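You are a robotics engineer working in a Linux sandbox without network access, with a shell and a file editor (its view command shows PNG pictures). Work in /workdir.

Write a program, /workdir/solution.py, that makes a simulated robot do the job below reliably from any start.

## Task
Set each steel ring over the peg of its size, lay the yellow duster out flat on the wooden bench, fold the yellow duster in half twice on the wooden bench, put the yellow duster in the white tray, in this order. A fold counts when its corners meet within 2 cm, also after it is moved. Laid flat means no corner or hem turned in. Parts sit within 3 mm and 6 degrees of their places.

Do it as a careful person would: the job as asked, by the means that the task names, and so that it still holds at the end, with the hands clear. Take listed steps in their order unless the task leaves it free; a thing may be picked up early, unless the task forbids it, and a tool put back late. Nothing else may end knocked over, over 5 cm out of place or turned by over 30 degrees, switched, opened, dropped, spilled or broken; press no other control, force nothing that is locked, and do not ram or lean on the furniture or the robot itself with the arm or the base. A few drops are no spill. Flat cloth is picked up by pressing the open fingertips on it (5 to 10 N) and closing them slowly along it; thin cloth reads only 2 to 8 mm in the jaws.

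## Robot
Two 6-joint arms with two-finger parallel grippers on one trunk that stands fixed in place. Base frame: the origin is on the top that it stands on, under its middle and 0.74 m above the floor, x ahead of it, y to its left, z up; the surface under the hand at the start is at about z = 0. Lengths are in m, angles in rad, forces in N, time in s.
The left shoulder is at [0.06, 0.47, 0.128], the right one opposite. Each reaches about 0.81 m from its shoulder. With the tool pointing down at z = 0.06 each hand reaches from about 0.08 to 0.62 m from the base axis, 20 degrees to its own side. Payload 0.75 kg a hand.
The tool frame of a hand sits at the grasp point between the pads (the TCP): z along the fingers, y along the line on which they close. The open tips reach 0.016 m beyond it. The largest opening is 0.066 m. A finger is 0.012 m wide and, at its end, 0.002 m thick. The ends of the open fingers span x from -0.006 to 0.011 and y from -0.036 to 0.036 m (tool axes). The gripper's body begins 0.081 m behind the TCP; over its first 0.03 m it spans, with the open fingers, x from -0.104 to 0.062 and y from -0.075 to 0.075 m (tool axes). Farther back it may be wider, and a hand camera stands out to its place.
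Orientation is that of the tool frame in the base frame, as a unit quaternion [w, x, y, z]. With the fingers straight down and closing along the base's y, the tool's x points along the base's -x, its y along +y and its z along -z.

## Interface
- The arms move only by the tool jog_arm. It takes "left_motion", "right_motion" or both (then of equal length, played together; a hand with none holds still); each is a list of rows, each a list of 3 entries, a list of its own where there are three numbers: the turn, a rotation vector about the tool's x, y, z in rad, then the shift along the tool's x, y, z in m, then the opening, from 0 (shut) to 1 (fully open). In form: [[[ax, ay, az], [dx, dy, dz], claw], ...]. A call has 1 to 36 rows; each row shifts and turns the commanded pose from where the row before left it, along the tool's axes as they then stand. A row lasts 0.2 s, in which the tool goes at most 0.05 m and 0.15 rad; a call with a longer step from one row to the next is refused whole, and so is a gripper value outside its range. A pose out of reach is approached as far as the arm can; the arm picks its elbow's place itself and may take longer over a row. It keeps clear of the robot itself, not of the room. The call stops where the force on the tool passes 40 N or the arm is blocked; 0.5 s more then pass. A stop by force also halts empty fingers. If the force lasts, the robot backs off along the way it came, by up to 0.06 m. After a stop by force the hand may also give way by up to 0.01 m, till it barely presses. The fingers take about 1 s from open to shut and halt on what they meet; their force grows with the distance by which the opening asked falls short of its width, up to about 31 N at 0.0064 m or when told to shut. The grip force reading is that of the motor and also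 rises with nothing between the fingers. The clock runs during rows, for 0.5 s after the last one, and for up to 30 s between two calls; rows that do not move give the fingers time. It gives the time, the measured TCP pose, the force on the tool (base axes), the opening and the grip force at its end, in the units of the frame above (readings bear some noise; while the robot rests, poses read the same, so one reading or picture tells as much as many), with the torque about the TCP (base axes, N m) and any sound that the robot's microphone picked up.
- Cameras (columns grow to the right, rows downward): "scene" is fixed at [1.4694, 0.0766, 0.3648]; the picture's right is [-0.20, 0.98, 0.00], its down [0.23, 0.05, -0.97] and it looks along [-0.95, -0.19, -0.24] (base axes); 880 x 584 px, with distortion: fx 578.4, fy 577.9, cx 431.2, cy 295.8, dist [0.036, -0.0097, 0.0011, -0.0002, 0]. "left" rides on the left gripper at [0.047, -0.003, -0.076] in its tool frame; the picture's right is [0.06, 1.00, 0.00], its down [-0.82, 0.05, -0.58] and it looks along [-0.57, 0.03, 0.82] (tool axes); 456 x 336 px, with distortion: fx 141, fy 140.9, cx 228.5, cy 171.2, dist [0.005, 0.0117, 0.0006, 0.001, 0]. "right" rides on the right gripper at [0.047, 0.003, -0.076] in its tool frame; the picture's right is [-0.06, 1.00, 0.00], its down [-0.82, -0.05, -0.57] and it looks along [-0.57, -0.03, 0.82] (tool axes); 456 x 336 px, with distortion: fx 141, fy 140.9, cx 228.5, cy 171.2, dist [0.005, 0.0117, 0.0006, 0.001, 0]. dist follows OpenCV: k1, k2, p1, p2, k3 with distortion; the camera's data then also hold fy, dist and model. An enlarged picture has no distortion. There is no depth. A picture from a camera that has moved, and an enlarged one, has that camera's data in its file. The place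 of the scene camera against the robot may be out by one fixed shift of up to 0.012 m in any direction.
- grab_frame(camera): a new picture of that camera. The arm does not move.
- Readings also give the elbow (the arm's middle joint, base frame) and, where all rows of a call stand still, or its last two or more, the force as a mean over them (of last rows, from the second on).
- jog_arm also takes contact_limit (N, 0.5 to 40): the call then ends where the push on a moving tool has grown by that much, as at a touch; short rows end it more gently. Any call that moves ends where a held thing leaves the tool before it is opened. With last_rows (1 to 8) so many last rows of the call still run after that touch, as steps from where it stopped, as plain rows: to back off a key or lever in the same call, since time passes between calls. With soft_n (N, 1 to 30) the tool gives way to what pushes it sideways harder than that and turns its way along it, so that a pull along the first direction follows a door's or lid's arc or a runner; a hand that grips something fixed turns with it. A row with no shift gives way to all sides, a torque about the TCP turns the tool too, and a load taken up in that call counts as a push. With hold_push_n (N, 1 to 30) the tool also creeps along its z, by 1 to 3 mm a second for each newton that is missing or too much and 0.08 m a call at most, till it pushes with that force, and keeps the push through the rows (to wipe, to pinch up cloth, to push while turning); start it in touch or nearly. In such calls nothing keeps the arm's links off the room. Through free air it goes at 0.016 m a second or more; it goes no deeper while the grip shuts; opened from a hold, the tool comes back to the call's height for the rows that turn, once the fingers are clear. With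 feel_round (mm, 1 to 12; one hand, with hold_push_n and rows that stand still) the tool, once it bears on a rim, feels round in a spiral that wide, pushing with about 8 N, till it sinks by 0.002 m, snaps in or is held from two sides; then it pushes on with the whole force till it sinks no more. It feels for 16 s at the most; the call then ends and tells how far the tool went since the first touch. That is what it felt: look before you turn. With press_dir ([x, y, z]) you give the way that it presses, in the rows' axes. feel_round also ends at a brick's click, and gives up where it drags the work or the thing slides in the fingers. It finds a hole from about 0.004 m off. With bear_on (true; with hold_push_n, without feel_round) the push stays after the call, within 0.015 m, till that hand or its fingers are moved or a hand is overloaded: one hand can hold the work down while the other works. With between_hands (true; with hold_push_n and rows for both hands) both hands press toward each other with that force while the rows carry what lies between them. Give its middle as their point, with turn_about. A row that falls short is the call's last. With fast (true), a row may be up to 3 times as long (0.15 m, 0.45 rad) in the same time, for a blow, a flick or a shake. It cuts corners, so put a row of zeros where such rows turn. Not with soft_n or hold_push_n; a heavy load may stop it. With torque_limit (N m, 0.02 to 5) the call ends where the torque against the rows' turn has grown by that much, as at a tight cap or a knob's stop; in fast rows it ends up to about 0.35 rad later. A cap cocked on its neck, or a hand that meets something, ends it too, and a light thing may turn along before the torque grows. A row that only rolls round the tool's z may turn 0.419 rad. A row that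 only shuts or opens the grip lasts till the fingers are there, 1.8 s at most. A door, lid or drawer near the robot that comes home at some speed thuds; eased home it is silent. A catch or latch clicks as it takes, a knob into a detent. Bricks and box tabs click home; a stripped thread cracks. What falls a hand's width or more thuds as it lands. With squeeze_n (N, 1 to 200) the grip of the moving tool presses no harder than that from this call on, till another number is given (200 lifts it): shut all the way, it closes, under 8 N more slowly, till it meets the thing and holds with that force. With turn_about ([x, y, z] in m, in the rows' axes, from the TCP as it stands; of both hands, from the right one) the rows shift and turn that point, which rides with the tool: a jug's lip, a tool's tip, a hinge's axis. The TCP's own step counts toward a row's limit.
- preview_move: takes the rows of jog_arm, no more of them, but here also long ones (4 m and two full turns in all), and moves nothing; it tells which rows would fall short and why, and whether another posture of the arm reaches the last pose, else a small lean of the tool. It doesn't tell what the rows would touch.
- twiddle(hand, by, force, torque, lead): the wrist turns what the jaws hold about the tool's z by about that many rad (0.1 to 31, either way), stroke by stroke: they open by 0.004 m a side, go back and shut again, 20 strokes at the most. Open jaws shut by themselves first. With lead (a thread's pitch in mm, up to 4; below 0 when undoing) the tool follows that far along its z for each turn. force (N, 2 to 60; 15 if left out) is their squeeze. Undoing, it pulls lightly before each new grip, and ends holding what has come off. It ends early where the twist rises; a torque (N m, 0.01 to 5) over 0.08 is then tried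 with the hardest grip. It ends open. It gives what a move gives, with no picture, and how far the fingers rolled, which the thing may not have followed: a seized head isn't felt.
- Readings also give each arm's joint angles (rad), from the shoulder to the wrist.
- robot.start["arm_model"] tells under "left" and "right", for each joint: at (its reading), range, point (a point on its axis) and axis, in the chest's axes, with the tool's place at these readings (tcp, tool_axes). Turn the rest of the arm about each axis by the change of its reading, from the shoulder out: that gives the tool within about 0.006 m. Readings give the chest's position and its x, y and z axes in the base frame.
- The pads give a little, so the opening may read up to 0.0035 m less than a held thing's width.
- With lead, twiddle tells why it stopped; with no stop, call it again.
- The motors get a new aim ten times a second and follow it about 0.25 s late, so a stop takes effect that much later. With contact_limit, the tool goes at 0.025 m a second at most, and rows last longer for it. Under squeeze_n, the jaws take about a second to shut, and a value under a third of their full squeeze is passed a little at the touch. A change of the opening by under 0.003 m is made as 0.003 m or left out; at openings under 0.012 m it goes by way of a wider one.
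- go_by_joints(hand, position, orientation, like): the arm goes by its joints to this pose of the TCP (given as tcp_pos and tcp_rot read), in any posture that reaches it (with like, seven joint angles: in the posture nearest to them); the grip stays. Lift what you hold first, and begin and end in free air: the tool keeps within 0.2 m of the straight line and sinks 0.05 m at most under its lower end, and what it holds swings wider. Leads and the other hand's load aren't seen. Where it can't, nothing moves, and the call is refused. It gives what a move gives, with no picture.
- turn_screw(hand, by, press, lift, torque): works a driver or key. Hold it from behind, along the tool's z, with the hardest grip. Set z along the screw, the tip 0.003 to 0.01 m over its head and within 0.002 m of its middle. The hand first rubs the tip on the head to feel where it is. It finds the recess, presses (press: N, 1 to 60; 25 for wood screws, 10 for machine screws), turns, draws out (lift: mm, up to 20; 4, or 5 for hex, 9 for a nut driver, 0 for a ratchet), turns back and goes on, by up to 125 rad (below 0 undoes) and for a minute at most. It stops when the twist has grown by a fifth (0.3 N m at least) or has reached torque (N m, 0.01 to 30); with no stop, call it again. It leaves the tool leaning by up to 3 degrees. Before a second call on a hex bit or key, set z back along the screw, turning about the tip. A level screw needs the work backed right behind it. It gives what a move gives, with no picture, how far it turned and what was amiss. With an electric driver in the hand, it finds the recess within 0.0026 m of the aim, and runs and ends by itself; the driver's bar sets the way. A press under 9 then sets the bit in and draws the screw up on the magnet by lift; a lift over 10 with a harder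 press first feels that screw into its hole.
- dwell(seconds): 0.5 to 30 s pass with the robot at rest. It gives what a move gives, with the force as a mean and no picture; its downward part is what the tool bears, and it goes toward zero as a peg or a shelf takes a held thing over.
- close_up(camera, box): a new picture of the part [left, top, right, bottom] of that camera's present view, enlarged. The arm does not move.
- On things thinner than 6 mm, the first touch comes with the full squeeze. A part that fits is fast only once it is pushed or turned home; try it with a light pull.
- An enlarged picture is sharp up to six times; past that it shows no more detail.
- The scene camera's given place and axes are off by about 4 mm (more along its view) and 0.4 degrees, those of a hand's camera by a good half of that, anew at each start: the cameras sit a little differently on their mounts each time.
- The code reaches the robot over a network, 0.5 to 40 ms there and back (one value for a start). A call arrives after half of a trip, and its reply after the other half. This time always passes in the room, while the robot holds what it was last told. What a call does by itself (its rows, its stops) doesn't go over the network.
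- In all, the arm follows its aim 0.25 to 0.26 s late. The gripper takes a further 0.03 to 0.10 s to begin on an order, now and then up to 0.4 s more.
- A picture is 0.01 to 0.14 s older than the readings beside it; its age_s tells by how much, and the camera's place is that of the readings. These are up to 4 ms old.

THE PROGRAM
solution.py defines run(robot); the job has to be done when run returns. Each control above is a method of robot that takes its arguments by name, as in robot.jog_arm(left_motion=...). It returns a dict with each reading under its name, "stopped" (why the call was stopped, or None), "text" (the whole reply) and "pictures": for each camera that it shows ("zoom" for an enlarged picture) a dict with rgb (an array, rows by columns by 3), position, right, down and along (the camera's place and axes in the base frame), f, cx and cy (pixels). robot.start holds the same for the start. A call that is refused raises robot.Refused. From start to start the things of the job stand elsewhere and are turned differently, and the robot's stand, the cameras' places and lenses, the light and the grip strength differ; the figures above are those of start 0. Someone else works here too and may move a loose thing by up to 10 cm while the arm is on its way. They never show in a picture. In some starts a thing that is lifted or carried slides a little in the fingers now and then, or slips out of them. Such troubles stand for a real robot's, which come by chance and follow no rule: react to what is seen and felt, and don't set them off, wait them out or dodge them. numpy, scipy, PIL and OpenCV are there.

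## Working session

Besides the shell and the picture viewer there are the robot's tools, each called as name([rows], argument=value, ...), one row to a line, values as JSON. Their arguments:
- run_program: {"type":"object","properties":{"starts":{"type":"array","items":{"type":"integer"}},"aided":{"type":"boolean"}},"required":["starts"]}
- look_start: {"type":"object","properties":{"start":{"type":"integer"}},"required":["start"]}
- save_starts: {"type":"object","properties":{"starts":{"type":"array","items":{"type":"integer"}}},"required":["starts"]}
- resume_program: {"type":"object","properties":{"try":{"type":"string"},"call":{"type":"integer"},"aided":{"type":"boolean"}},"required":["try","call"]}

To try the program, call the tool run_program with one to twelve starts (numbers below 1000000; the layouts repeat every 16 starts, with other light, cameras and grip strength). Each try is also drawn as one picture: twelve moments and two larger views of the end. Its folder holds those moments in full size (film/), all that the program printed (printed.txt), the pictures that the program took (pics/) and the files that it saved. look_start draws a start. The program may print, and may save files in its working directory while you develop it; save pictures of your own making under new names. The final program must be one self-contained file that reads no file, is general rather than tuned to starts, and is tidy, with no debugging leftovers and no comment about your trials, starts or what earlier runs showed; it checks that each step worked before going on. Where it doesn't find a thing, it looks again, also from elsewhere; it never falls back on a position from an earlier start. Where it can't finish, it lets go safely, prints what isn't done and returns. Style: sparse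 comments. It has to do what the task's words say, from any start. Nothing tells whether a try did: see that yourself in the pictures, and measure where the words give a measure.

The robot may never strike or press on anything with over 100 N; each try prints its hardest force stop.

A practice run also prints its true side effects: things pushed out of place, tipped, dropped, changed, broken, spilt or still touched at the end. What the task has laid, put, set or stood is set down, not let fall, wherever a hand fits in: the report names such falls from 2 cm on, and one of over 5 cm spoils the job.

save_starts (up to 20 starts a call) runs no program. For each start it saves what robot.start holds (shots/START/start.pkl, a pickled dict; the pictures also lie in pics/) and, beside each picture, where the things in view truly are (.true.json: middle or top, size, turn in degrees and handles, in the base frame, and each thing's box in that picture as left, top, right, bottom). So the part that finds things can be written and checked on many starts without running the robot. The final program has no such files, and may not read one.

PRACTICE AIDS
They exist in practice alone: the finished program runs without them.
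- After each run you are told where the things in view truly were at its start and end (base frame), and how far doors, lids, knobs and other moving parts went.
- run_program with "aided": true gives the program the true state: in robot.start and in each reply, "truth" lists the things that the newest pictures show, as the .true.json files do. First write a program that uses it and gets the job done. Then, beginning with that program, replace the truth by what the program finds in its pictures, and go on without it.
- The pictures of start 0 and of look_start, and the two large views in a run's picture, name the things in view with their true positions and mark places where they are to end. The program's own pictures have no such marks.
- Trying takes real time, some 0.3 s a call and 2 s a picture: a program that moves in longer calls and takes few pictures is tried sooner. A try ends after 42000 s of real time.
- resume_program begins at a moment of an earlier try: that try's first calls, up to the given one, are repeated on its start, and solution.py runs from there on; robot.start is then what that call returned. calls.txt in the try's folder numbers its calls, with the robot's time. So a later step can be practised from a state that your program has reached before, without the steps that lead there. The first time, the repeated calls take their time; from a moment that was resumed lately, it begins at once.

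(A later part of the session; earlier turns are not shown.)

View /workdir/runs/035_start241/film.png

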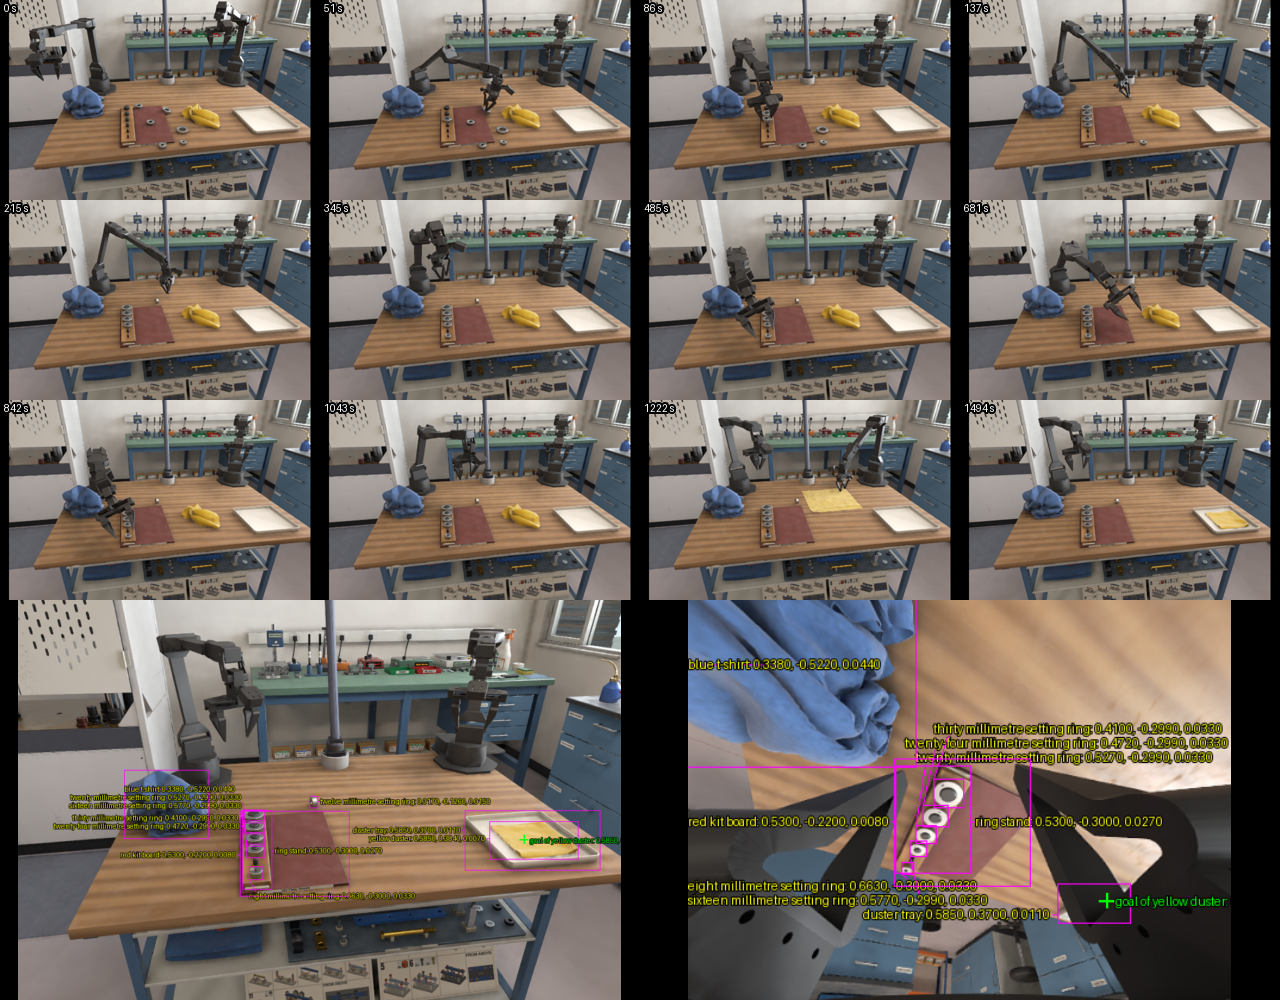

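View /workdir/runs/035_start238/film.png

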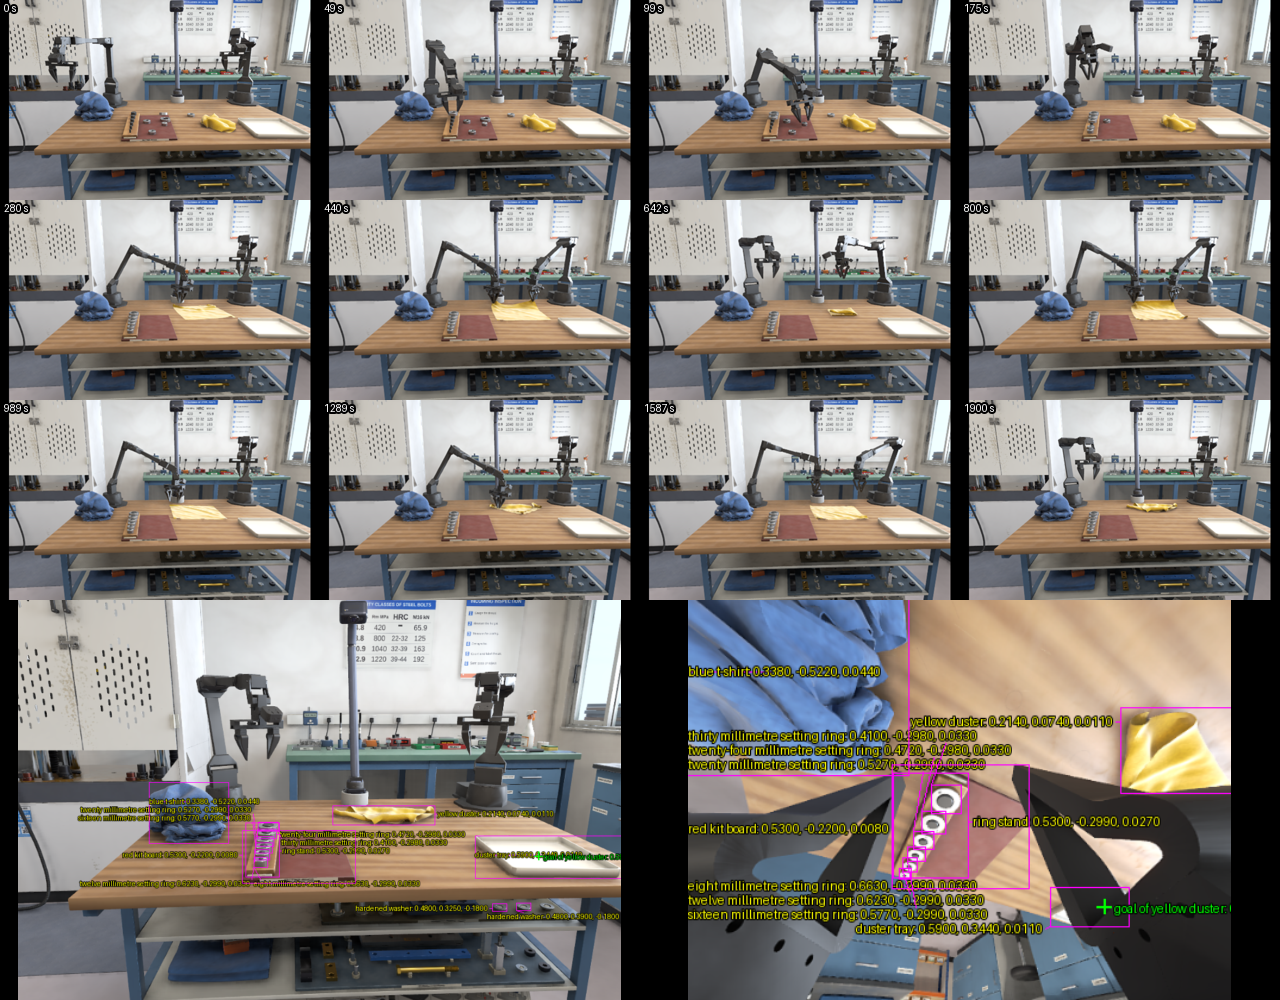

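```bash
cd /workdir && cat src/rings.py
```

```text
GRASP = np.array([0.0, 0.0, 0.010])
RED = -0.22
TURNED = 2.45
SEARCH = (("right", (0.53, -0.26), 1.3), ("right", (0.3, -0.15), 0.3), ("right", (0.57, -0.17), None),
          ("right", (0.4, -0.03), None), ("left", (0.52, -0.1), -1.4), ("left", (0.3, 0.0), -0.6),
          ("left", (0.62, 0.04), None), ("right", (0.69, -0.13), TURNED), ("right", (0.71, -0.25), TURNED),
          ("right", (0.68, -0.03), TURNED), ("right", (0.2, -0.1), None), ("right", (0.55, -0.42), -0.9),
          ("left", (0.4, 0.22), None))


class Held:
    """A ring in the jaws: its middle in tool axes, and the tool's tilt that makes it level."""

    def __init__(self, hand, ring):
        pose = hand.now
        rot = axes_of(pose)
        axis = ring.axis @ rot
        self.bore = ring.bore
        self.middle = (ring.middle - pose[:3]) @ rot
        self.tilt = np.arctan2(-axis[0], -axis[2])


class Rings:
    """Finds the rings and sets each over its peg."""

    def __init__(self, body):
        self.body = body
        self.survey = Survey(body.hands)
        self.stand = None
        self.loose = {}
        self.seated = set()
        self.axes = dict.fromkeys(BORES, UP)
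        self.searches = 0
        self.tried = {bore: [] for bore in BORES}

    def missing(self):
        return [bore for bore in BORES if bore not in self.seated]

    def run(self):
        for count in range(40):
            if not self.missing() or self.body.time > 1000:
                return
            if DEV['t'] > DEV.get('simlimit', 1e9): return  # dev
            try:
                if self.stand is None or not self.loose:
                    self.search(count == 0)
                self.fetch(min(self.loose, key=self.effort))
            except SETBACKS as trouble:
                print(f"Trying again: {trouble}")
                log('TROUBLE', trouble)  # dev

    def effort(self, bore):
        return norm(self.loose[bore].place[:3] - self.body.right.shoulder) + 0.1 * len(self.tried[bore])

    @contextmanager
    def watching(self, hand, point, distance, yaw=None):
        """Holds the camera over a point. Turned round, the hand sees a far one from above, between its fingers."""
        body, bearing = self.body, hand.bearing(point)
        if yaw != TURNED:
            body.alone(hand, hand.pose(point, yaw, spot=eye(distance, 0.24 - distance / 4)), 0.8 * distance - 0.05, grip=JAW, hold=1)
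            yield
            return
        way = [hand.pose(at(hand.shoulder + 0.46 * level(bearing), 0.2), bearing + swing) for swing in (0.0, TURNED)]
        point = at(hand.shoulder + limited(at(point - hand.shoulder, 0.0), 0.715), point[2])
        pose = hand.pose(point, bearing + TURNED, spot=eye(0.25, 0.9), spare=0.02, give=BOTH)
        body.alone(hand, way[0], 0.2, grip=JAW)
        body.move({hand: [way[1], pose]}, hold=2)
        try:
            yield
        finally:
            body.move({hand: way[1]})
            body.travel({hand: way[0]})

    def search(self, first):
        """Looks over the bench until the stand and a ring are known; each search that leads nowhere makes the next longer."""
        least, slack = (6, 0.05) if first else (1 + 4 * self.searches, 0.012)
        looks = list(SEARCH)
        self.searches += not first
        for count, (side, place, yaw) in enumerate(looks):
            if count >= least + len(looks) - len(SEARCH) and self.stand and self.loose:
                return
            hand, centre = getattr(self.body, side), at(place, 0.0)
            with suppress(Trouble):
                with self.watching(hand, centre, 0.35, yaw):
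                    DEV['tag'] = 'survey'  # dev
                    view = self.body.picture(hand, centre, 1.4)
                    for top in self.spots(view, centre, 0.3, 0.34 if first else 0.24)[:8]:
                        DEV['tag'] = 'spot'  # dev
                        close = self.body.picture(hand, top, min(6.0, 24 * norm(top - view.pos)))
                        self.note(close, fit_ring(close, top, 0.005 if first else 0.009, self.missing()), slack)
                self.survey.solve()
                view.locate()
                pegs = self.see_stand(view, centre, slack)
                self.survey.solve()
                if pegs and self.stand is None and len(looks) < len(SEARCH) + 3:
                    looks.insert(count + 1, ("right", np.mean(pegs, 0), 1.3))
            dev_marks(self)  # dev
        if self.stand is None or not self.loose:
            raise Trouble("the stand or the rings are not to be seen")

    def spots(self, view, centre, half, least=0.3):
        """Tops of what may be rings, apart from those that are done."""
        tops = []
        for top in spot_rings(view, centre, half, least):
            raised, pegs = self.pegs_at(view, top)
            if not self.seated.intersection(pegs) and view.clear(top + 0.011 * ROUND).all():
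                tops.append(raised if pegs and self.stand else top)
        return tops

    def pegs_at(self, view, top):
        """Where a ring that shows at a point would be if it sat on the stand, and the pegs that may be there."""
        raised = view.ground(view.project(top), SEAT + THICK)
        return raised, [bore for bore in BORES if self.stand is None or norm(raised - peg_top(self.stand.place, bore)) < 0.016]

    def see_stand(self, view, centre, slack):
        """Keeps a sighting of the row of pegs if it is plain which is which; gives the tops that showed."""
        fits = {bore: fit_peg(view, top, bore, 0.004) for bore, top in spot_pegs(view, centre, 0.3).items()}
        tops = {bore: top for bore, (top, score) in fits.items() if score > 0.5}
        log('   pegs', {b: round(float(s), 2) for b, (t, s) in fits.items()})  # dev
        if len(tops) >= 4:
            first, last = max(tops), min(tops)
            yaw = heading(tops[last] - tops[first])
            place = np.r_[tops[first] - PEG_PLACE[first] * level(yaw), yaw]
            off = np.inf if self.stand is None else norm((place - self.stand.place)[:2])
            whole = len(tops) >= 5 and (first, last) == (BORES[0], BORES[-1])
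            if whole and off > 1.5 * slack:
                self.stand = Mark(place, PEG_TOP, 0.0003)
            if whole or off < min(0.025, 1.5 * slack):
                for bore, top in tops.items():
                    self.survey.add(view, self.stand, top, PEG_PLACE[bore])
        return list(tops.values())

    def note(self, view, ring, slack):
        """Keeps a sighting of a ring; False if it is a poor one or the ring is on its peg."""
        log('   ring', ring.bore, ring.top, round(np.degrees(ring.tilt)), round(ring.score, 2))  # dev
        if ring.score < 0.62 or view.clear(ring.top + ROUND * OUTER[ring.bore] / 2).mean() < 0.9:
            return False
        if ring.tilt < 0.15 and self.seated.intersection(self.pegs_at(view, ring.top)[1]):
            return False
        if self.stand and self.sits(view, ring):
            self.seated.add(ring.bore)
            self.loose.pop(ring.bore, None)
            return False
        mark = self.loose.get(ring.bore)
        if mark is None or norm(mark.place[:3] - ring.top) > slack:
            rivals = [bore for bore, other in self.loose.items() if norm(other.place[:3] - ring.top) < 0.025]
            if (mark or rivals) and norm(ring.top - view.pos) > 0.42:
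                return False
            self.loose = {bore: other for bore, other in self.loose.items() if bore not in rivals}
            mark = self.loose[ring.bore] = Mark(np.r_[ring.top, 0.0], THICK + BOARD / 2 if ring.top[2] < 0.036 else ring.top[2], 0.006)
        self.survey.add(view, mark, ring.top, ranged=True)
        self.axes[ring.bore] = ring.axis
        return True

    def sits(self, view, ring, peg=None, leeway=0.004):
        peg = peg_top(self.stand.place, ring.bore) if peg is None else peg
        off = norm((view.ground(view.project(ring.top), SEAT + THICK) - peg)[:2])
        return off < leeway and ring.tilt < 0.15 and ring.top[2] < SEAT + THICK + 0.011

    def fetch(self, bore):
        body, top = self.body, self.loose[bore].place[:3]

        def lean(hand):
            try:
                return hand.pose(top, spot=GRASP, spare=0.003)[4]
            except Trouble:
                return np.pi

        hand = body.right if lean(body.right) <= max(0.7, lean(body.left)) else body.left
        view, ring = self.inspect(hand, bore)
        held = self.grasp(hand, view, ring)
        try:
            if hand is body.right and self.seat(hand, held):
                return
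        except SETBACKS:
            self.stage(hand, held)
            raise
        self.stage(hand, held)

    def inspect(self, hand, bore):
        """A last close look at a ring, which follows it if it has been moved."""
        mark = self.loose.pop(bore)
        top = mark.place[:3]
        for misses in range(4):
            lean = self.axes[bore] @ level(hand.bearing(top))
            averted = lean > (0.15 if self.tried[bore] else 0.3)
            remote = norm((top - hand.shoulder)[:2]) > (0.64 if lean < 0.5 else 0.4)
            turned = remote and averted != misses % 2
            with self.watching(hand, top, 0.17, TURNED if turned else None):
                DEV['tag'] = f'ring{bore}'  # dev
                view = self.body.picture(hand, top, 5.0 if turned else 3.0)
                ring = fit_ring(view, top, 0.009, self.missing())
                rest = THICK + self.ground_under(view, ring, ring.top[2])
                beside = abs((ring.top - self.stand.place[:3]) @ level(self.stand.place[3] + np.pi / 2))
                if ring.tilt < 0.1 and ring.top[2] > rest + 0.011 and beside > 0.05:
                    # A level ring beside the stand cannot float: it is a larger one, lower down.
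                    top = view.ground(view.project(ring.top), rest)
                    ring = fit_ring(view, top, 0.005, self.missing())
                found = ring.score > 0.62 and abs(ring.top[2] - top[2]) < 0.012
                wide = None if found else self.body.picture(hand, top, 1.2)
            if found:
                if ring.bore == bore:
                    self.loose[bore] = mark
                if not self.note(view, ring, 0.007):
                    self.loose.pop(bore, None)
                    raise Trouble("that ring needs no moving")
                mark = self.loose.pop(ring.bore)
                self.survey.solve()
                rest = THICK + self.ground_under(view, ring, mark.place[2])
                rests = ring.tilt < 0.1 and abs(mark.place[2] - rest) < 0.011
                if rests:
                    mark.height, mark.leeway = rest, 0.0005
                    self.survey.solve()
                view.locate()
                return view, Ring(mark.place[:3], ring.lean * (not rests), ring.bore, ring.score)
            spots = [spot for spot in self.spots(wide, top, 0.15)
                     if all(norm(spot - other.place[:3]) > 0.025 for other in self.loose.values())]
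            if not spots and (misses or not remote):
                break
            top = min(spots, key=lambda spot: norm(spot - top), default=top)
        raise Trouble(f"the {bore} mm ring is not where it was")

    @staticmethod
    def ground_under(view, ring, z):
        """Height of what a level ring lies on, told by the colour round it."""
        around = ring.top - THICK * UP + ROUND * (OUTER[ring.bore] / 2 + 0.008)
        red = (yellowness(view.sample(view.logs, view.project(around))) < RED).mean()
        return BOARD * (red > 0.55 or (red > 0.15 and z > THICK + BOARD / 2))

    def clutter(self, view, centre, half, boards):
        """Places round a point, and which of them something stands on."""
        places, logs, valid = view.plan(centre, half)
        hue = yellowness(logs)
        taken = valid & ((hue > 0.35) | (boards & (hue < RED)))
        for bore, mark in self.loose.items():
            taken |= norm((places - mark.place[:3])[..., :2]) < OUTER[bore] / 2 + 0.003
        if self.stand and centre[2] < SEAT:
            along = (places - self.stand.place[:3]) @ turn(self.stand.place[3] * UP)
            taken |= (abs(along[..., 0] - 0.12) < 0.162) & (abs(along[..., 1]) < 0.035 - 0.05 * along[..., 0])
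        return places, taken

    def grasp(self, hand, view, ring):
        body = self.body
        radius = OUTER[ring.bore] / 2
        opening = min(JAW, 2 * radius + 0.02)
        places, taken = self.clutter(view, at(ring.middle, max(0.0, ring.middle[2] - THICK / 2)), 0.06, ring.middle[2] < 0.013)
        wanted = body.right.pose(peg_top(self.stand.place, ring.bore) + 0.03 * UP, spot=GRASP)[4]
        choices = []
        for swing in np.radians(np.arange(-90, 91, 10)):
            yaw = hand.bearing(ring.middle) + swing
            ahead, aside = ring.axis @ level(yaw), ring.axis @ level(yaw + np.pi / 2)
            tilt = np.clip(wanted - np.arcsin(ahead), -0.45, 0.6)
            try:
                pose = hand.pose(ring.middle + (0.002 + 0.003 * ring.tilt) * UP, yaw, tilt, GRASP, 0.006)
            except Trouble:
                continue
            local = abs((places - ring.middle) @ turn(yaw * UP))
            fingers = (local[..., 0] < 0.011) & (local[..., 1] > radius) & (local[..., 1] < opening / 2 + 0.007)
            cost = 6 * taken[fingers].mean() + 0.25 * swing ** 2 + 3 * abs(aside) + 3 * abs(pose[4] - tilt)
            cost += sum(np.cos(yaw - tried) ** 6 for tried in self.tried[ring.bore][-3:])
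            choices.append((cost + 20 * max(0.0, abs(pose[4]) - 0.85), pose))
        if not choices:
            raise Trouble(f"the {ring.bore} mm ring is out of reach")
        pose = min(choices, key=lambda choice: choice[0])[1]
        dev_grasp(hand, ring, pose)  # dev
        body.ease({hand: moved(pose, (0.016 + radius * np.sin(ring.tilt) / 2) * UP)}, 0.0025, grip=opening)
        centred = norm((hand.now - pose)[:2]) < 0.004 + 0.001 * len(self.tried[ring.bore])
        for push in range(3 * centred):
            if hand.now[2] < pose[2] + 0.002 or (push and hand.force[2] > 9):
                break
            body.shift(hand, (pose[2] - hand.now[2]) * UP, speed=0.06)
        if centred and hand.now[2] < pose[2] + 0.006 + 0.008 * ring.tilt:
            body.move({hand: hand.aim}, grip=0.0)
            if -0.004 < hand.width - 2 * radius < 0.0013:
                held = Held(hand, ring)
                body.rise(hand, hand.now[2] + 0.02)
                return held
            body.move({hand: hand.aim}, grip=opening)
        body.rise(hand, pose[2] + 0.035)
        hand.adrift = True
        self.tried[ring.bore].append(pose[3])
        if len(self.tried[ring.bore]) % 4:
            self.loose[ring.bore] = Mark(np.r_[ring.top, 0.0], ring.top[2], 0.006)
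        raise Trouble(f"the {ring.bore} mm ring was not gripped well")

    @staticmethod
    def check_grip(hand, held):
        if hand.width < OUTER[held.bore] - 0.008:
            raise Trouble(f"the {held.bore} mm ring slipped out")

    def stage(self, hand, held):
        """Sets a held ring down on free bench, where the right hand can take it squarely."""
        body, centre = self.body, np.array([0.26, -0.04, 0.0])
        if hand.width < 0.015:
            return
        tilt = np.clip(held.tilt, -0.4, 0.5)
        body.alone(hand, hand.pose(at(centre, 0.05) + 0.07 * level(hand.bearing(centre)), tilt=tilt, spot=held.middle), 0.1)
        self.check_grip(hand, held)
        DEV['tag'] = 'stage'  # dev
        view = body.picture(hand, centre, 1.0)
        places, taken = self.clutter(view, centre, 0.12, True)
        for top in spot_rings(view, centre, 0.14):
            taken |= norm(places - top) < 0.03
        room = np.minimum(cv2.distanceTransform((~taken).astype(np.uint8), cv2.DIST_L2, 5) * GRID, 0.06)
        spot = places[np.unravel_index((room - 0.3 * norm(places - centre)).argmax(), room.shape)]
        lowest = THICK / 2 + OUTER[held.bore] / 2 * abs(np.sin(tilt - held.tilt))
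        pose = hand.pose(at(spot, lowest + 0.008), tilt=tilt, spot=held.middle, spare=0.003)
        body.move({hand: moved(pose, 0.05 * UP)})
        body.ease({hand: pose}, 0.006)
        body.shift(hand, -0.007 * UP)
        body.move({hand: hand.aim}, grip=OUTER[held.bore] + 0.016)
        body.rise(hand, hand.now[2] + 0.03)
        self.loose[held.bore] = Mark(np.r_[at(spot, THICK), 0.0], THICK, 0.006)

    def sight(self, hand, held, least):
        """Measures the peg and the held ring in one picture."""
        top = peg_top(self.stand.place, held.bore)
        self.body.travel({hand: hand.pose(top, tilt=held.tilt, spot=eye(0.14, -0.02))}, 0.1, hold=1)
        self.check_grip(hand, held)
        rot = axes_of(hand.now)
        guess = hand.now[:3] + rot @ held.middle + THICK / 2 * UP
        DEV['tag'] = f'peg{held.bore}'  # dev
        view = self.body.picture(hand, 0.35 * top + 0.65 * guess, 2.2)
        peg, score = fit_peg(view, top, held.bore, 0.008)
        log('   peg', (peg - top) * 1000, round(score, 2))  # dev
        if score < 0.45:
            self.stand = None
            self.see_stand(self.body.picture(hand, top, 1.0), top, 0.0)
            raise Trouble(f"the {held.bore} mm peg is not where it was")
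        if norm(peg - top) > 0.004:
            self.stand = Mark(self.stand.place + np.r_[peg - top, 0.0], PEG_TOP, 0.0003)
        self.survey.add(view, self.stand, peg, PEG_PLACE[held.bore])
        self.survey.solve()
        pixel = view.project(peg)
        view.locate()
        ring = fit_ring(view, guess, 0.009, [held.bore], 0.004, known=True)
        peg = view.ground(pixel, PEG_TOP)
        dev_held(hand, held, ring, peg)  # dev
        if ring.score < least:
            raise Trouble(f"the {held.bore} mm ring is not to be seen in the jaws")
        return peg, Held(hand, ring)

    def seat(self, hand, held):
        """Brings a held ring down over its peg. False if it has to be gripped anew."""
        body, drift = self.body, np.zeros(3)
        for attempt, dither in enumerate((-0.0007, -0.0017, 0.0005)):
            top = peg_top(self.stand.place, held.bore)
            if not -0.3 < held.tilt < 0.6 or hand.pose(top + 0.025 * UP, None, held.tilt, held.middle, 0.003)[4] > held.tilt + 0.05:
                return False
            peg, seen = self.sight(hand, held, 0.53 if attempt else 0.3)
            held.middle = seen.middle
            held.tilt += (seen.tilt - held.tilt) * (1.0 if abs(seen.tilt - held.tilt) > 0.05 else 0.7)
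            over = peg + (THICK / 2 + 0.004) * UP + dither * level(hand.bearing(peg))
            goal = hand.pose(over - drift, None, held.tilt, held.middle, 0.003)
            if goal[4] > held.tilt + 0.05 or held.tilt > 0.7:
                return False
            body.ease({hand: goal}, 0.0009)
            self.check_grip(hand, held)
            dev_over(self, hand, held, peg)  # dev
            width = hand.width
            for step in (0.008, 0.006, 0.005, 0.004, 0.004):
                body.shift(hand, -step * UP)
                sunk, astray = goal[2] - hand.now[2], at(hand.now - goal, 0.0)
                log('   sunk', (hand.now - goal) * 1000)  # dev
                if sunk < 0.005 and norm(astray - drift) > 0.003:
                    drift = 0.6 * astray
                    break
                if sunk > 0.0155 or hand.force[2] > 11:
                    break
            if sunk > (0.0132 if hand.width > width - 0.0015 else 0.015):
                body.move({hand: hand.aim}, grip=OUTER[held.bore] + 0.012)
                self.confirm(hand, held.bore, peg)
                return True
            body.rise(hand, goal[2] + 0.012)
        return False

    def confirm(self, hand, bore, peg):
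        top = at(peg, SEAT + THICK)
        self.body.move({hand: [moved(hand.aim, 0.045 * UP), hand.pose(top, tilt=0.2, spot=eye(0.16, 0.25))]}, hold=1)
        DEV['tag'] = f'placed{bore}'  # dev
        view = self.body.picture(hand, top, 3.0)
        ring = fit_ring(view, top, 0.012, [bore], known=True)
        dev_placed(view, ring, peg)  # dev
        if ring.score > 0.35 and self.sits(view, ring, peg):
            self.seated.add(bore)
            self.searches = 0
        else:
            self.loose[bore] = Mark(np.r_[ring.top, 0.0], ring.top[2], 0.006)
```

```bash
cd /workdir && cat src/see.py src/main.py
```

```text
BORES = (30, 24, 20, 16, 12, 8)
OUTER = dict(zip(BORES, (0.0534, 0.0473, 0.0423, 0.0373, 0.0322, 0.0272)))
PEG_PLACE = dict(zip(BORES, (0.0, 0.0611, 0.1167, 0.1673, 0.2128, 0.2533)))
THICK = 0.014
CHAMFER = 0.0009
BOARD = 0.010
SEAT = 0.0263
PEG_TOP = 0.043
GRID = 0.0015
ROUND = np.stack([level(a) for a in np.linspace(0, 2 * np.pi, 36, endpoint=False)])


class View:
    """An undistorted picture from a hand's camera."""

    def __init__(self, picture, hand):
        self.hand, self.reading, self.opening = hand, hand.reading, hand.width
        self.focal = picture["f"]
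        self.middle = np.array([picture["cx"], picture["cy"]])
        axes = Rotation.from_matrix(np.c_[picture["right"], picture["down"], picture["along"]]).as_matrix()
        self.swing = (self.reading[1] @ hand.mount[1]).T @ axes
        self.locate()
        self.rgb = picture["rgb"]
        self.logs = np.log(cv2.GaussianBlur(self.rgb.astype(np.float32), (0, 0), 0.8) + 6)
        light = np.exp(self.logs).mean(2)
        self.layers = np.dstack([light / np.median(light), 1.5 * (self.logs[..., 0] - self.logs[..., 2])])

    def locate(self):
        self.pos, rot = self.hand.camera(self.reading)
        self.rot = rot @ self.swing

    def clear(self, points):
        """Which points are in the picture and not behind a finger."""
        pos, rot = self.hand.true(*self.reading)
        lens, rays = (self.pos - pos) @ rot, (points - self.pos) @ rot
        near = lens + rays * (lens[0] - 0.012) / np.maximum(-rays[..., :1], 1e-6)
        far = lens + rays / np.maximum(-rays[..., :1] / (lens[0] + 0.007), rays[..., 2:] / (TIP - lens[2]))
        aside = abs(near[..., 1]) - self.opening / 2
        hidden = (near[..., 2] < TIP + 0.004 - 0.4 * np.maximum(0, aside - 0.005)) & (abs(far[..., 1]) > self.opening / 2 - 0.005)
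        return self.inside(self.project(points)) & ~hidden

    def plan(self, centre, half):
        """The ground round a point as seen from above: places, log colours and where they are valid."""
        ticks = np.arange(-half, half + GRID / 2, GRID)
        places = centre + np.stack(np.meshgrid(ticks, ticks, [0.0], indexing="ij"), -1)[:, :, 0]
        valid = self.clear(places)
        if valid.sum() < 100:
            raise Trouble("the camera does not show the place")
        return places, self.sample(self.logs, self.project(places)), valid

    def project(self, points):
        local = (points - self.pos) @ self.rot
        return self.focal * local[..., :2] / np.maximum(local[..., 2:], 1e-3) + self.middle

    def ground(self, pixels, z):
        flat = (pixels - self.middle) / self.focal
        rays = np.concatenate([flat, np.ones_like(flat[..., :1])], -1) @ self.rot.T
        return self.pos + rays * (z - self.pos[2]) / np.minimum(rays[..., 2:], -0.02)

    def inside(self, pixels, margin=2):
        return ((pixels >= margin) & (pixels < np.array(self.rgb.shape[1::-1]) - margin)).all(-1)

    def pixel(self, point):
        """Size of a pixel at the point."""
        return (point - self.pos) @ self.rot[:, 2] / self.focal

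    @staticmethod
    def sample(image, pixels):
        flat = pixels.reshape(-1, pixels.shape[-2], 2).astype(np.float32)
        values = np.concatenate([cv2.remap(image, part, None, cv2.INTER_LINEAR, borderMode=cv2.BORDER_REPLICATE)
                                 for part in np.array_split(flat, len(flat) // 30000 + 1)])
        return values.reshape(pixels.shape[:-1] + image.shape[2:])

    def grain(self, blur):
        """Edge directions as doubled angles, of nearly unit length where an edge is clear."""
        smooth = cv2.GaussianBlur(self.layers, (0, 0), blur)
        slope = (np.gradient(smooth, axis=1) + 1j * np.gradient(smooth, axis=0)) * blur
        field = (slope ** 2).sum(2) / ((abs(slope) ** 2).sum(2) + 0.07 ** 2)
        return np.dstack([field.real, field.imag]).astype(np.float32)

    def normals(self, points, tangents):
        pixels = self.project(points)
        along = unit(self.project(points + 1e-4 * tangents) - pixels)
        return pixels, along[..., ::-1] * [1, -1]

    def agreement(self, grain, points, tangents):
        pixels, across = self.normals(points, tangents)
        doubled = np.stack([across[..., 0] ** 2 - across[..., 1] ** 2, 2 * across[..., 0] * across[..., 1]], -1)
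        return (self.sample(grain, pixels) * doubled).sum(-1) * self.inside(pixels)

    def snap(self, model, start, spread, windows):
        """Fits model(x) -> (points, tangents) to the edges nearby; gives x and which points lie on one."""
        x = np.array(start, float)
        for window in windows:
            points, tangents = model(x)
            pixels, across = self.normals(points, tangents)
            size = self.pixel(points.mean(0))
            span = max(2.5, window / size)
            steps = np.linspace(-span, span, 41)
            profile = self.sample(self.layers, pixels[:, None] + across[:, None] * steps[:, None])
            strength = norm(gaussian_filter1d(profile, 1.5, axis=1, order=1, mode="nearest")) * 20 / span
            peak = (strength * np.exp(-0.7 * (steps / span) ** 2)).argmax(1)
            weight = strength ** 2 * (abs(np.arange(41) - peak[:, None]) <= 3) + 1e-12
            edges = pixels + across * ((weight * steps).sum(1) / weight.sum(1))[:, None]
            seen = self.inside(pixels, 4) & (strength[np.arange(len(peak)), peak] > 0.025) & (abs(peak - 20) < 18)
            noise = max(0.5, 0.12 * span)

            def misfit(x):
                off = ((self.project(model(x)[0]) - edges) * across).sum(1) / noise
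                return np.r_[np.sign(off) * np.sqrt(np.log1p(off ** 2)) * seen, (x - start) / spread]

            x = least_squares(misfit, x, x_scale=spread, max_nfev=12).x
        return x, seen & (abs(misfit(x)[:len(seen)]) < 1.3)


def ring_edges(top, lean, bore, sight=None, bias=0.0):
    """Rims of a ring's upper face, with its chamfers if a line of sight is given; lean is its turn about x and y."""
    axes = turn(np.r_[lean, 0.0])
    spokes, axis = ROUND @ axes.T, axes[:, 2]
    outward = np.r_[spokes, -spokes]
    rims = np.r_[spokes * OUTER[bore] / 2, spokes * bore / 2000] + bias * outward
    if sight is None:
        rims -= CHAMFER * np.r_[0.45 * spokes, -spokes]
    else:
        rims -= CHAMFER * np.where(((outward + axis) @ sight < 0)[:, None], axis, outward)
    return np.asarray(top)[..., None, :] + rims, np.cross(axis, outward)


class Ring:
    def __init__(self, top, lean, bore, score):
        self.top, self.lean, self.bore, self.score = top, lean, bore, score
        self.axis = turn(np.r_[lean, 0.0])[:, 2]
        self.middle = top - self.axis * THICK / 2
        self.tilt = norm(lean)


def fit_ring(view, top, reach, bores, depth=0.008, known=False):
    """The ring whose upper face best fits the picture within reach of top."""
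    step = max(0.0013, reach / 9)
    grain = view.grain(max(1.0, 0.7 * step / view.pixel(top)))
    sight = unit(top - view.pos)
    side = unit(np.cross(sight, level(0.3)))
    ticks = np.arange(-reach, reach + 1e-6, step)
    places = np.array([top + a * side + b * np.cross(sight, side) for a in ticks for b in ticks if np.hypot(a, b) <= reach])
    places = view.ground(view.project(places), top[2])
    tilts = [np.zeros(2)] + [lean * spoke[:2] for lean in (0.28, 0.55) for spoke in ROUND[::4 if lean < 0.4 else 3]]
    tilts = [lean for lean in tilts if not lean.any() or turn(np.r_[lean, 0.0])[:, 2] @ sight < -0.3]
    sight = None if known else sight
    trials = []
    for bore in bores:
        for lean in tilts:
            tops = np.concatenate([places + unit(places - view.pos) * d for d in ((0.0,) if lean.any() else (-depth, 0.0, depth))])
            points, tangents = ring_edges(tops, lean, bore, sight)
            match = view.agreement(grain, points[:, ::2], tangents[::2]).mean(1)
            trials.append((match.max() - 0.1 * norm(lean), bore, np.r_[tops[match.argmax()], lean, 0.0]))
    grain = view.grain(max(1.0, 0.0005 / view.pixel(top)))

    def refine(bore, start, sight, windows):
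        def model(x):
            return ring_edges(x[:3], x[3:5], bore, sight, x[5])
        x, _ = view.snap(model, start, np.array([0.006, 0.006, 0.006, 0.15, 0.15, 0.0001]), windows)
        # Seen edge on, a ring would fit any straight line.
        facing = turn(np.r_[x[3:5], 0.0])[:, 2] @ unit(view.pos - x[:3]) > 0.22
        return Ring(x[:3], x[3:5], bore, facing * view.agreement(grain, *model(x)).mean())

    rings = [refine(bore, start, sight, (0.003, 0.002, 0.0012, 0.001))
             for _, bore, start in sorted(trials, key=lambda trial: -trial[0])[:4]]
    ring = max(rings, key=lambda ring: ring.score - 0.1 * ring.tilt - 4 * abs(ring.top[2] - top[2]))
    face = refine(ring.bore, np.r_[ring.top, ring.lean, 0.0], None, (0.0012, 0.001))
    return Ring(face.top, face.lean, ring.bore, max(ring.score, face.score))


def peaks(score, least, apart):
    found = np.argwhere((score == maximum_filter(score, apart)) & (score > least))
    return sorted(map(tuple, found), key=lambda index: -score[index])


def yellowness(logs):
    """About 0 for wood and greys, above for yellow, below for red."""
    return 2.25 * logs[..., 1] - 1.25 * logs[..., 0] - logs[..., 2]


def band(image, inner, outer):
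    """Mean of a plan image over a circular band round each place."""
    count = int(outer / GRID) + 1
    radius = norm(np.mgrid[-count:count + 1, -count:count + 1].T) * GRID
    kernel = np.clip((outer - radius) / GRID + 0.5, 0, 1) * (radius >= inner)
    return cv2.filter2D(image.astype(np.float32), -1, kernel / kernel.sum())


def spot_rings(view, centre, half, least=0.34):
    """Places that look like a bright grey band round a hole."""
    places, logs, valid = view.plan(at(centre, THICK + BOARD / 2), half)
    light, warmth = logs.mean(2), logs[..., 0] - logs[..., 2]
    cold = np.percentile(warmth[valid], 85) - warmth
    steel = np.clip((cold - 0.19) / 0.14, 0, 1) * np.clip((light - np.median(light[valid]) + 0.3) / 0.2, 0, 1)
    steel *= valid & (cold < 1.0)
    scores = [band(steel, bore / 2000, outer / 2) - 0.55 * band(steel, 0, bore / 2500)
              - 0.55 * band(steel, outer / 2 + 0.002, outer / 2 + 0.008) for bore, outer in OUTER.items()]
    return [places[index] for index in peaks(np.max(scores, 0) * valid, least, 31)]


def peg_top(stand, bore):
    """A stand is [x, y, z, yaw] of the top of its largest peg."""
    return stand[:3] + PEG_PLACE[bore] * level(stand[3])


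def fit_peg(view, top, bore, reach):
    """The place and score of the peg's top that best fits the picture within reach of top."""
    far = ROUND @ unit(at(top - view.pos, 0)) > 0
    tangents = np.cross(UP, ROUND)

    def model(x):
        rim = ROUND * (bore / 2000 - 0.0005 + x[2]) - np.outer(np.where(far, 0.0015, PEG_TOP - SEAT), UP)
        return at(x, top[2]) + rim, tangents

    step = max(0.0008, reach / 8)
    ticks = np.arange(-reach, reach + 1e-6, step)
    shifts = np.stack(np.meshgrid(ticks, ticks, [0.0]), -1).reshape(-1, 1, 3)
    grain = view.grain(max(1.0, 0.7 * step / view.pixel(top)))
    match = view.agreement(grain, model(at(top, 0))[0] + shifts, tangents).mean(1)
    x, _ = view.snap(model, at(top, 0) + shifts[match.argmax(), 0], np.array([0.003, 0.003, 0.0003]), (0.002, 0.0012, 0.001))
    return at(x, top[2]), view.agreement(view.grain(max(1.0, 0.0005 / view.pixel(top))), *model(x)).mean()


def spot_pegs(view, centre, half, least=3.6):
    """{bore: top} for a row of dark grey discs with the stand's spacing and sizes."""
    places, logs, valid = view.plan(at(centre, (PEG_TOP + SEAT) / 2), half)
    row, sizes = np.array(list(PEG_PLACE.values())), np.array(BORES) / 2000 - 0.0005
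    red = 2 * logs[..., 0] - logs[..., 2]
    scores = np.array([band(red, size + 0.002, size + 0.006) - band(red, 0.4 * size, size + 0.0005) for size in sizes])
    rough = np.array([abs(band(red, 0.4 * size, size) - band(red, 0, 0.5 * size)) for size in sizes])
    scores = (scores - rough) * (band(valid, 0, 0.006) > 0.9)
    found = peaks(scores.max(0), 0.35, 17)[:30]
    spots, radii = np.array([places[i] for i in found]), np.array([sizes[scores[:, i, j].argmax()] for i, j in found])
    best, pegs = least, {}
    for i, j in np.ndindex(len(spots), len(spots)):
        for k in range(4):
            scale = norm(spots[j] - spots[i]) / (row[k + 2] - row[k])
            if abs(scale - 1) < 0.15:
                guesses = spots[i] + np.outer((row - row[k]) * scale, unit(spots[j] - spots[i]))
                misses = (norm(guesses[:, None] - spots) / 0.012) ** 2 + ((radii - sizes[:, None] * scale) / 0.005) ** 2
                fits = np.maximum(0, 1 - misses.min(1))
                if fits.sum() - abs(scale - 1) > best:
                    best = fits.sum() - abs(scale - 1)
                    pegs = {bore: spots[n] for bore, n, fit in zip(BORES, misses.argmin(1), fits) if fit > 0}
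    return {bore: view.ground(view.project(spot + UP * (PEG_TOP - SEAT) / 2), PEG_TOP) for bore, spot in pegs.items()}


class Mark:
    """A thing that stays in place while it is seen from several sides: [x, y, z, yaw]."""

    def __init__(self, place, height, leeway):
        self.place, self.height, self.leeway = np.array(place, float), height, leeway


class Survey:
    """Learns the arms' errors and the marks' places together from sightings."""

    def __init__(self, hands):
        self.hands = hands
        self.sightings = []

    def add(self, view, mark, point, along=0.0, ranged=False):
        pos, rot = view.hand.camera(view.reading)
        self.sightings.append((view.hand, view.reading, (point - pos) @ rot, mark, along, ranged))

    def solve(self):
        marks = list({id(sighting[3]): sighting[3] for sighting in self.sightings}.values())
        count = len(ARM_ERRORS)
        for sweep in range(4):
            weights = np.concatenate([1 / ARM_ERRORS] * 2 + [[1, 1, 1 / mark.leeway, 1] for mark in marks])
            misses = np.concatenate([-hand.errors for hand in self.hands]
                                    + [[0, 0, mark.height - mark.place[2], 0] for mark in marks])
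            matrix, values, frames = [np.diag(weights)], [weights * misses], {}
            for hand, reading, local, mark, along, ranged in self.sightings:
                if id(reading) not in frames:
                    frames[id(reading)] = hand.camera(reading) + hand.joints(*reading)
                pos, rot, points, axes = frames[id(reading)]
                ray, distance = rot @ unit(local), norm(local)
                point = mark.place[:3] + along * level(mark.place[3])
                slopes = np.zeros((3, len(weights)))
                first, place = count * self.hands.index(hand), 2 * count + 4 * marks.index(mark)
                slopes[:, first:first + count] = np.r_[np.cross(axes, point - points), np.eye(3),
                                                       np.cross(reading[1].T, point - pos), reading[1].T].T
                slopes[:, place:place + 4] = -np.c_[np.eye(3), along * level(mark.place[3] + np.pi / 2)]
                scale = (np.eye(3) - np.outer(ray, ray)) / (0.0005 + 0.002 * distance)
                scale += np.outer(ray, ray) / (distance * (0.015 if ranged else 1.0))
                miss = scale @ (point - pos - rot @ local)
                trust = 1 / np.sqrt(1 + miss @ miss / (400, 36, 9, 9)[sweep])
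                matrix.append(trust * scale @ slopes)
                values.append(trust * miss)
            matrix = np.vstack(matrix)
            change = np.linalg.solve(matrix.T @ matrix, matrix.T @ np.concatenate(values))
            for hand, part in zip(self.hands, change[:2 * count].reshape(2, -1)):
                hand.errors = hand.errors + part
            for mark, part in zip(marks, change[2 * count:].reshape(-1, 4)):
                mark.place = mark.place + part
        if marks: log('   survey misses', np.sort([norm(v) for v in values[1:]])[[len(values) // 2 - 1, -1]], len(values) - 1)  # dev


def run(robot):
    body = Body(robot)
    rings = Rings(body)
    rings.run()
    undone = [f"the {bore} mm ring is not on its peg" for bore in rings.missing()]
    if rings.stand is None:
        undone.append("the duster has not been touched")
    else:
        duster = Duster(body, rings.survey, rings.stand.place)
        duster.run()
        if not duster.stowed:
            undone.append("the duster does not lie folded in the tray")
        elif duster.gap > 0.02:
            undone.append("the duster's corners do not meet within 2 cm")
    for hand in body.hands:
        with suppress(Trouble):
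            body.travel({hand: hand.rest})
    print("Not done: " + "; ".join(undone) if undone else "The job is done.")
```

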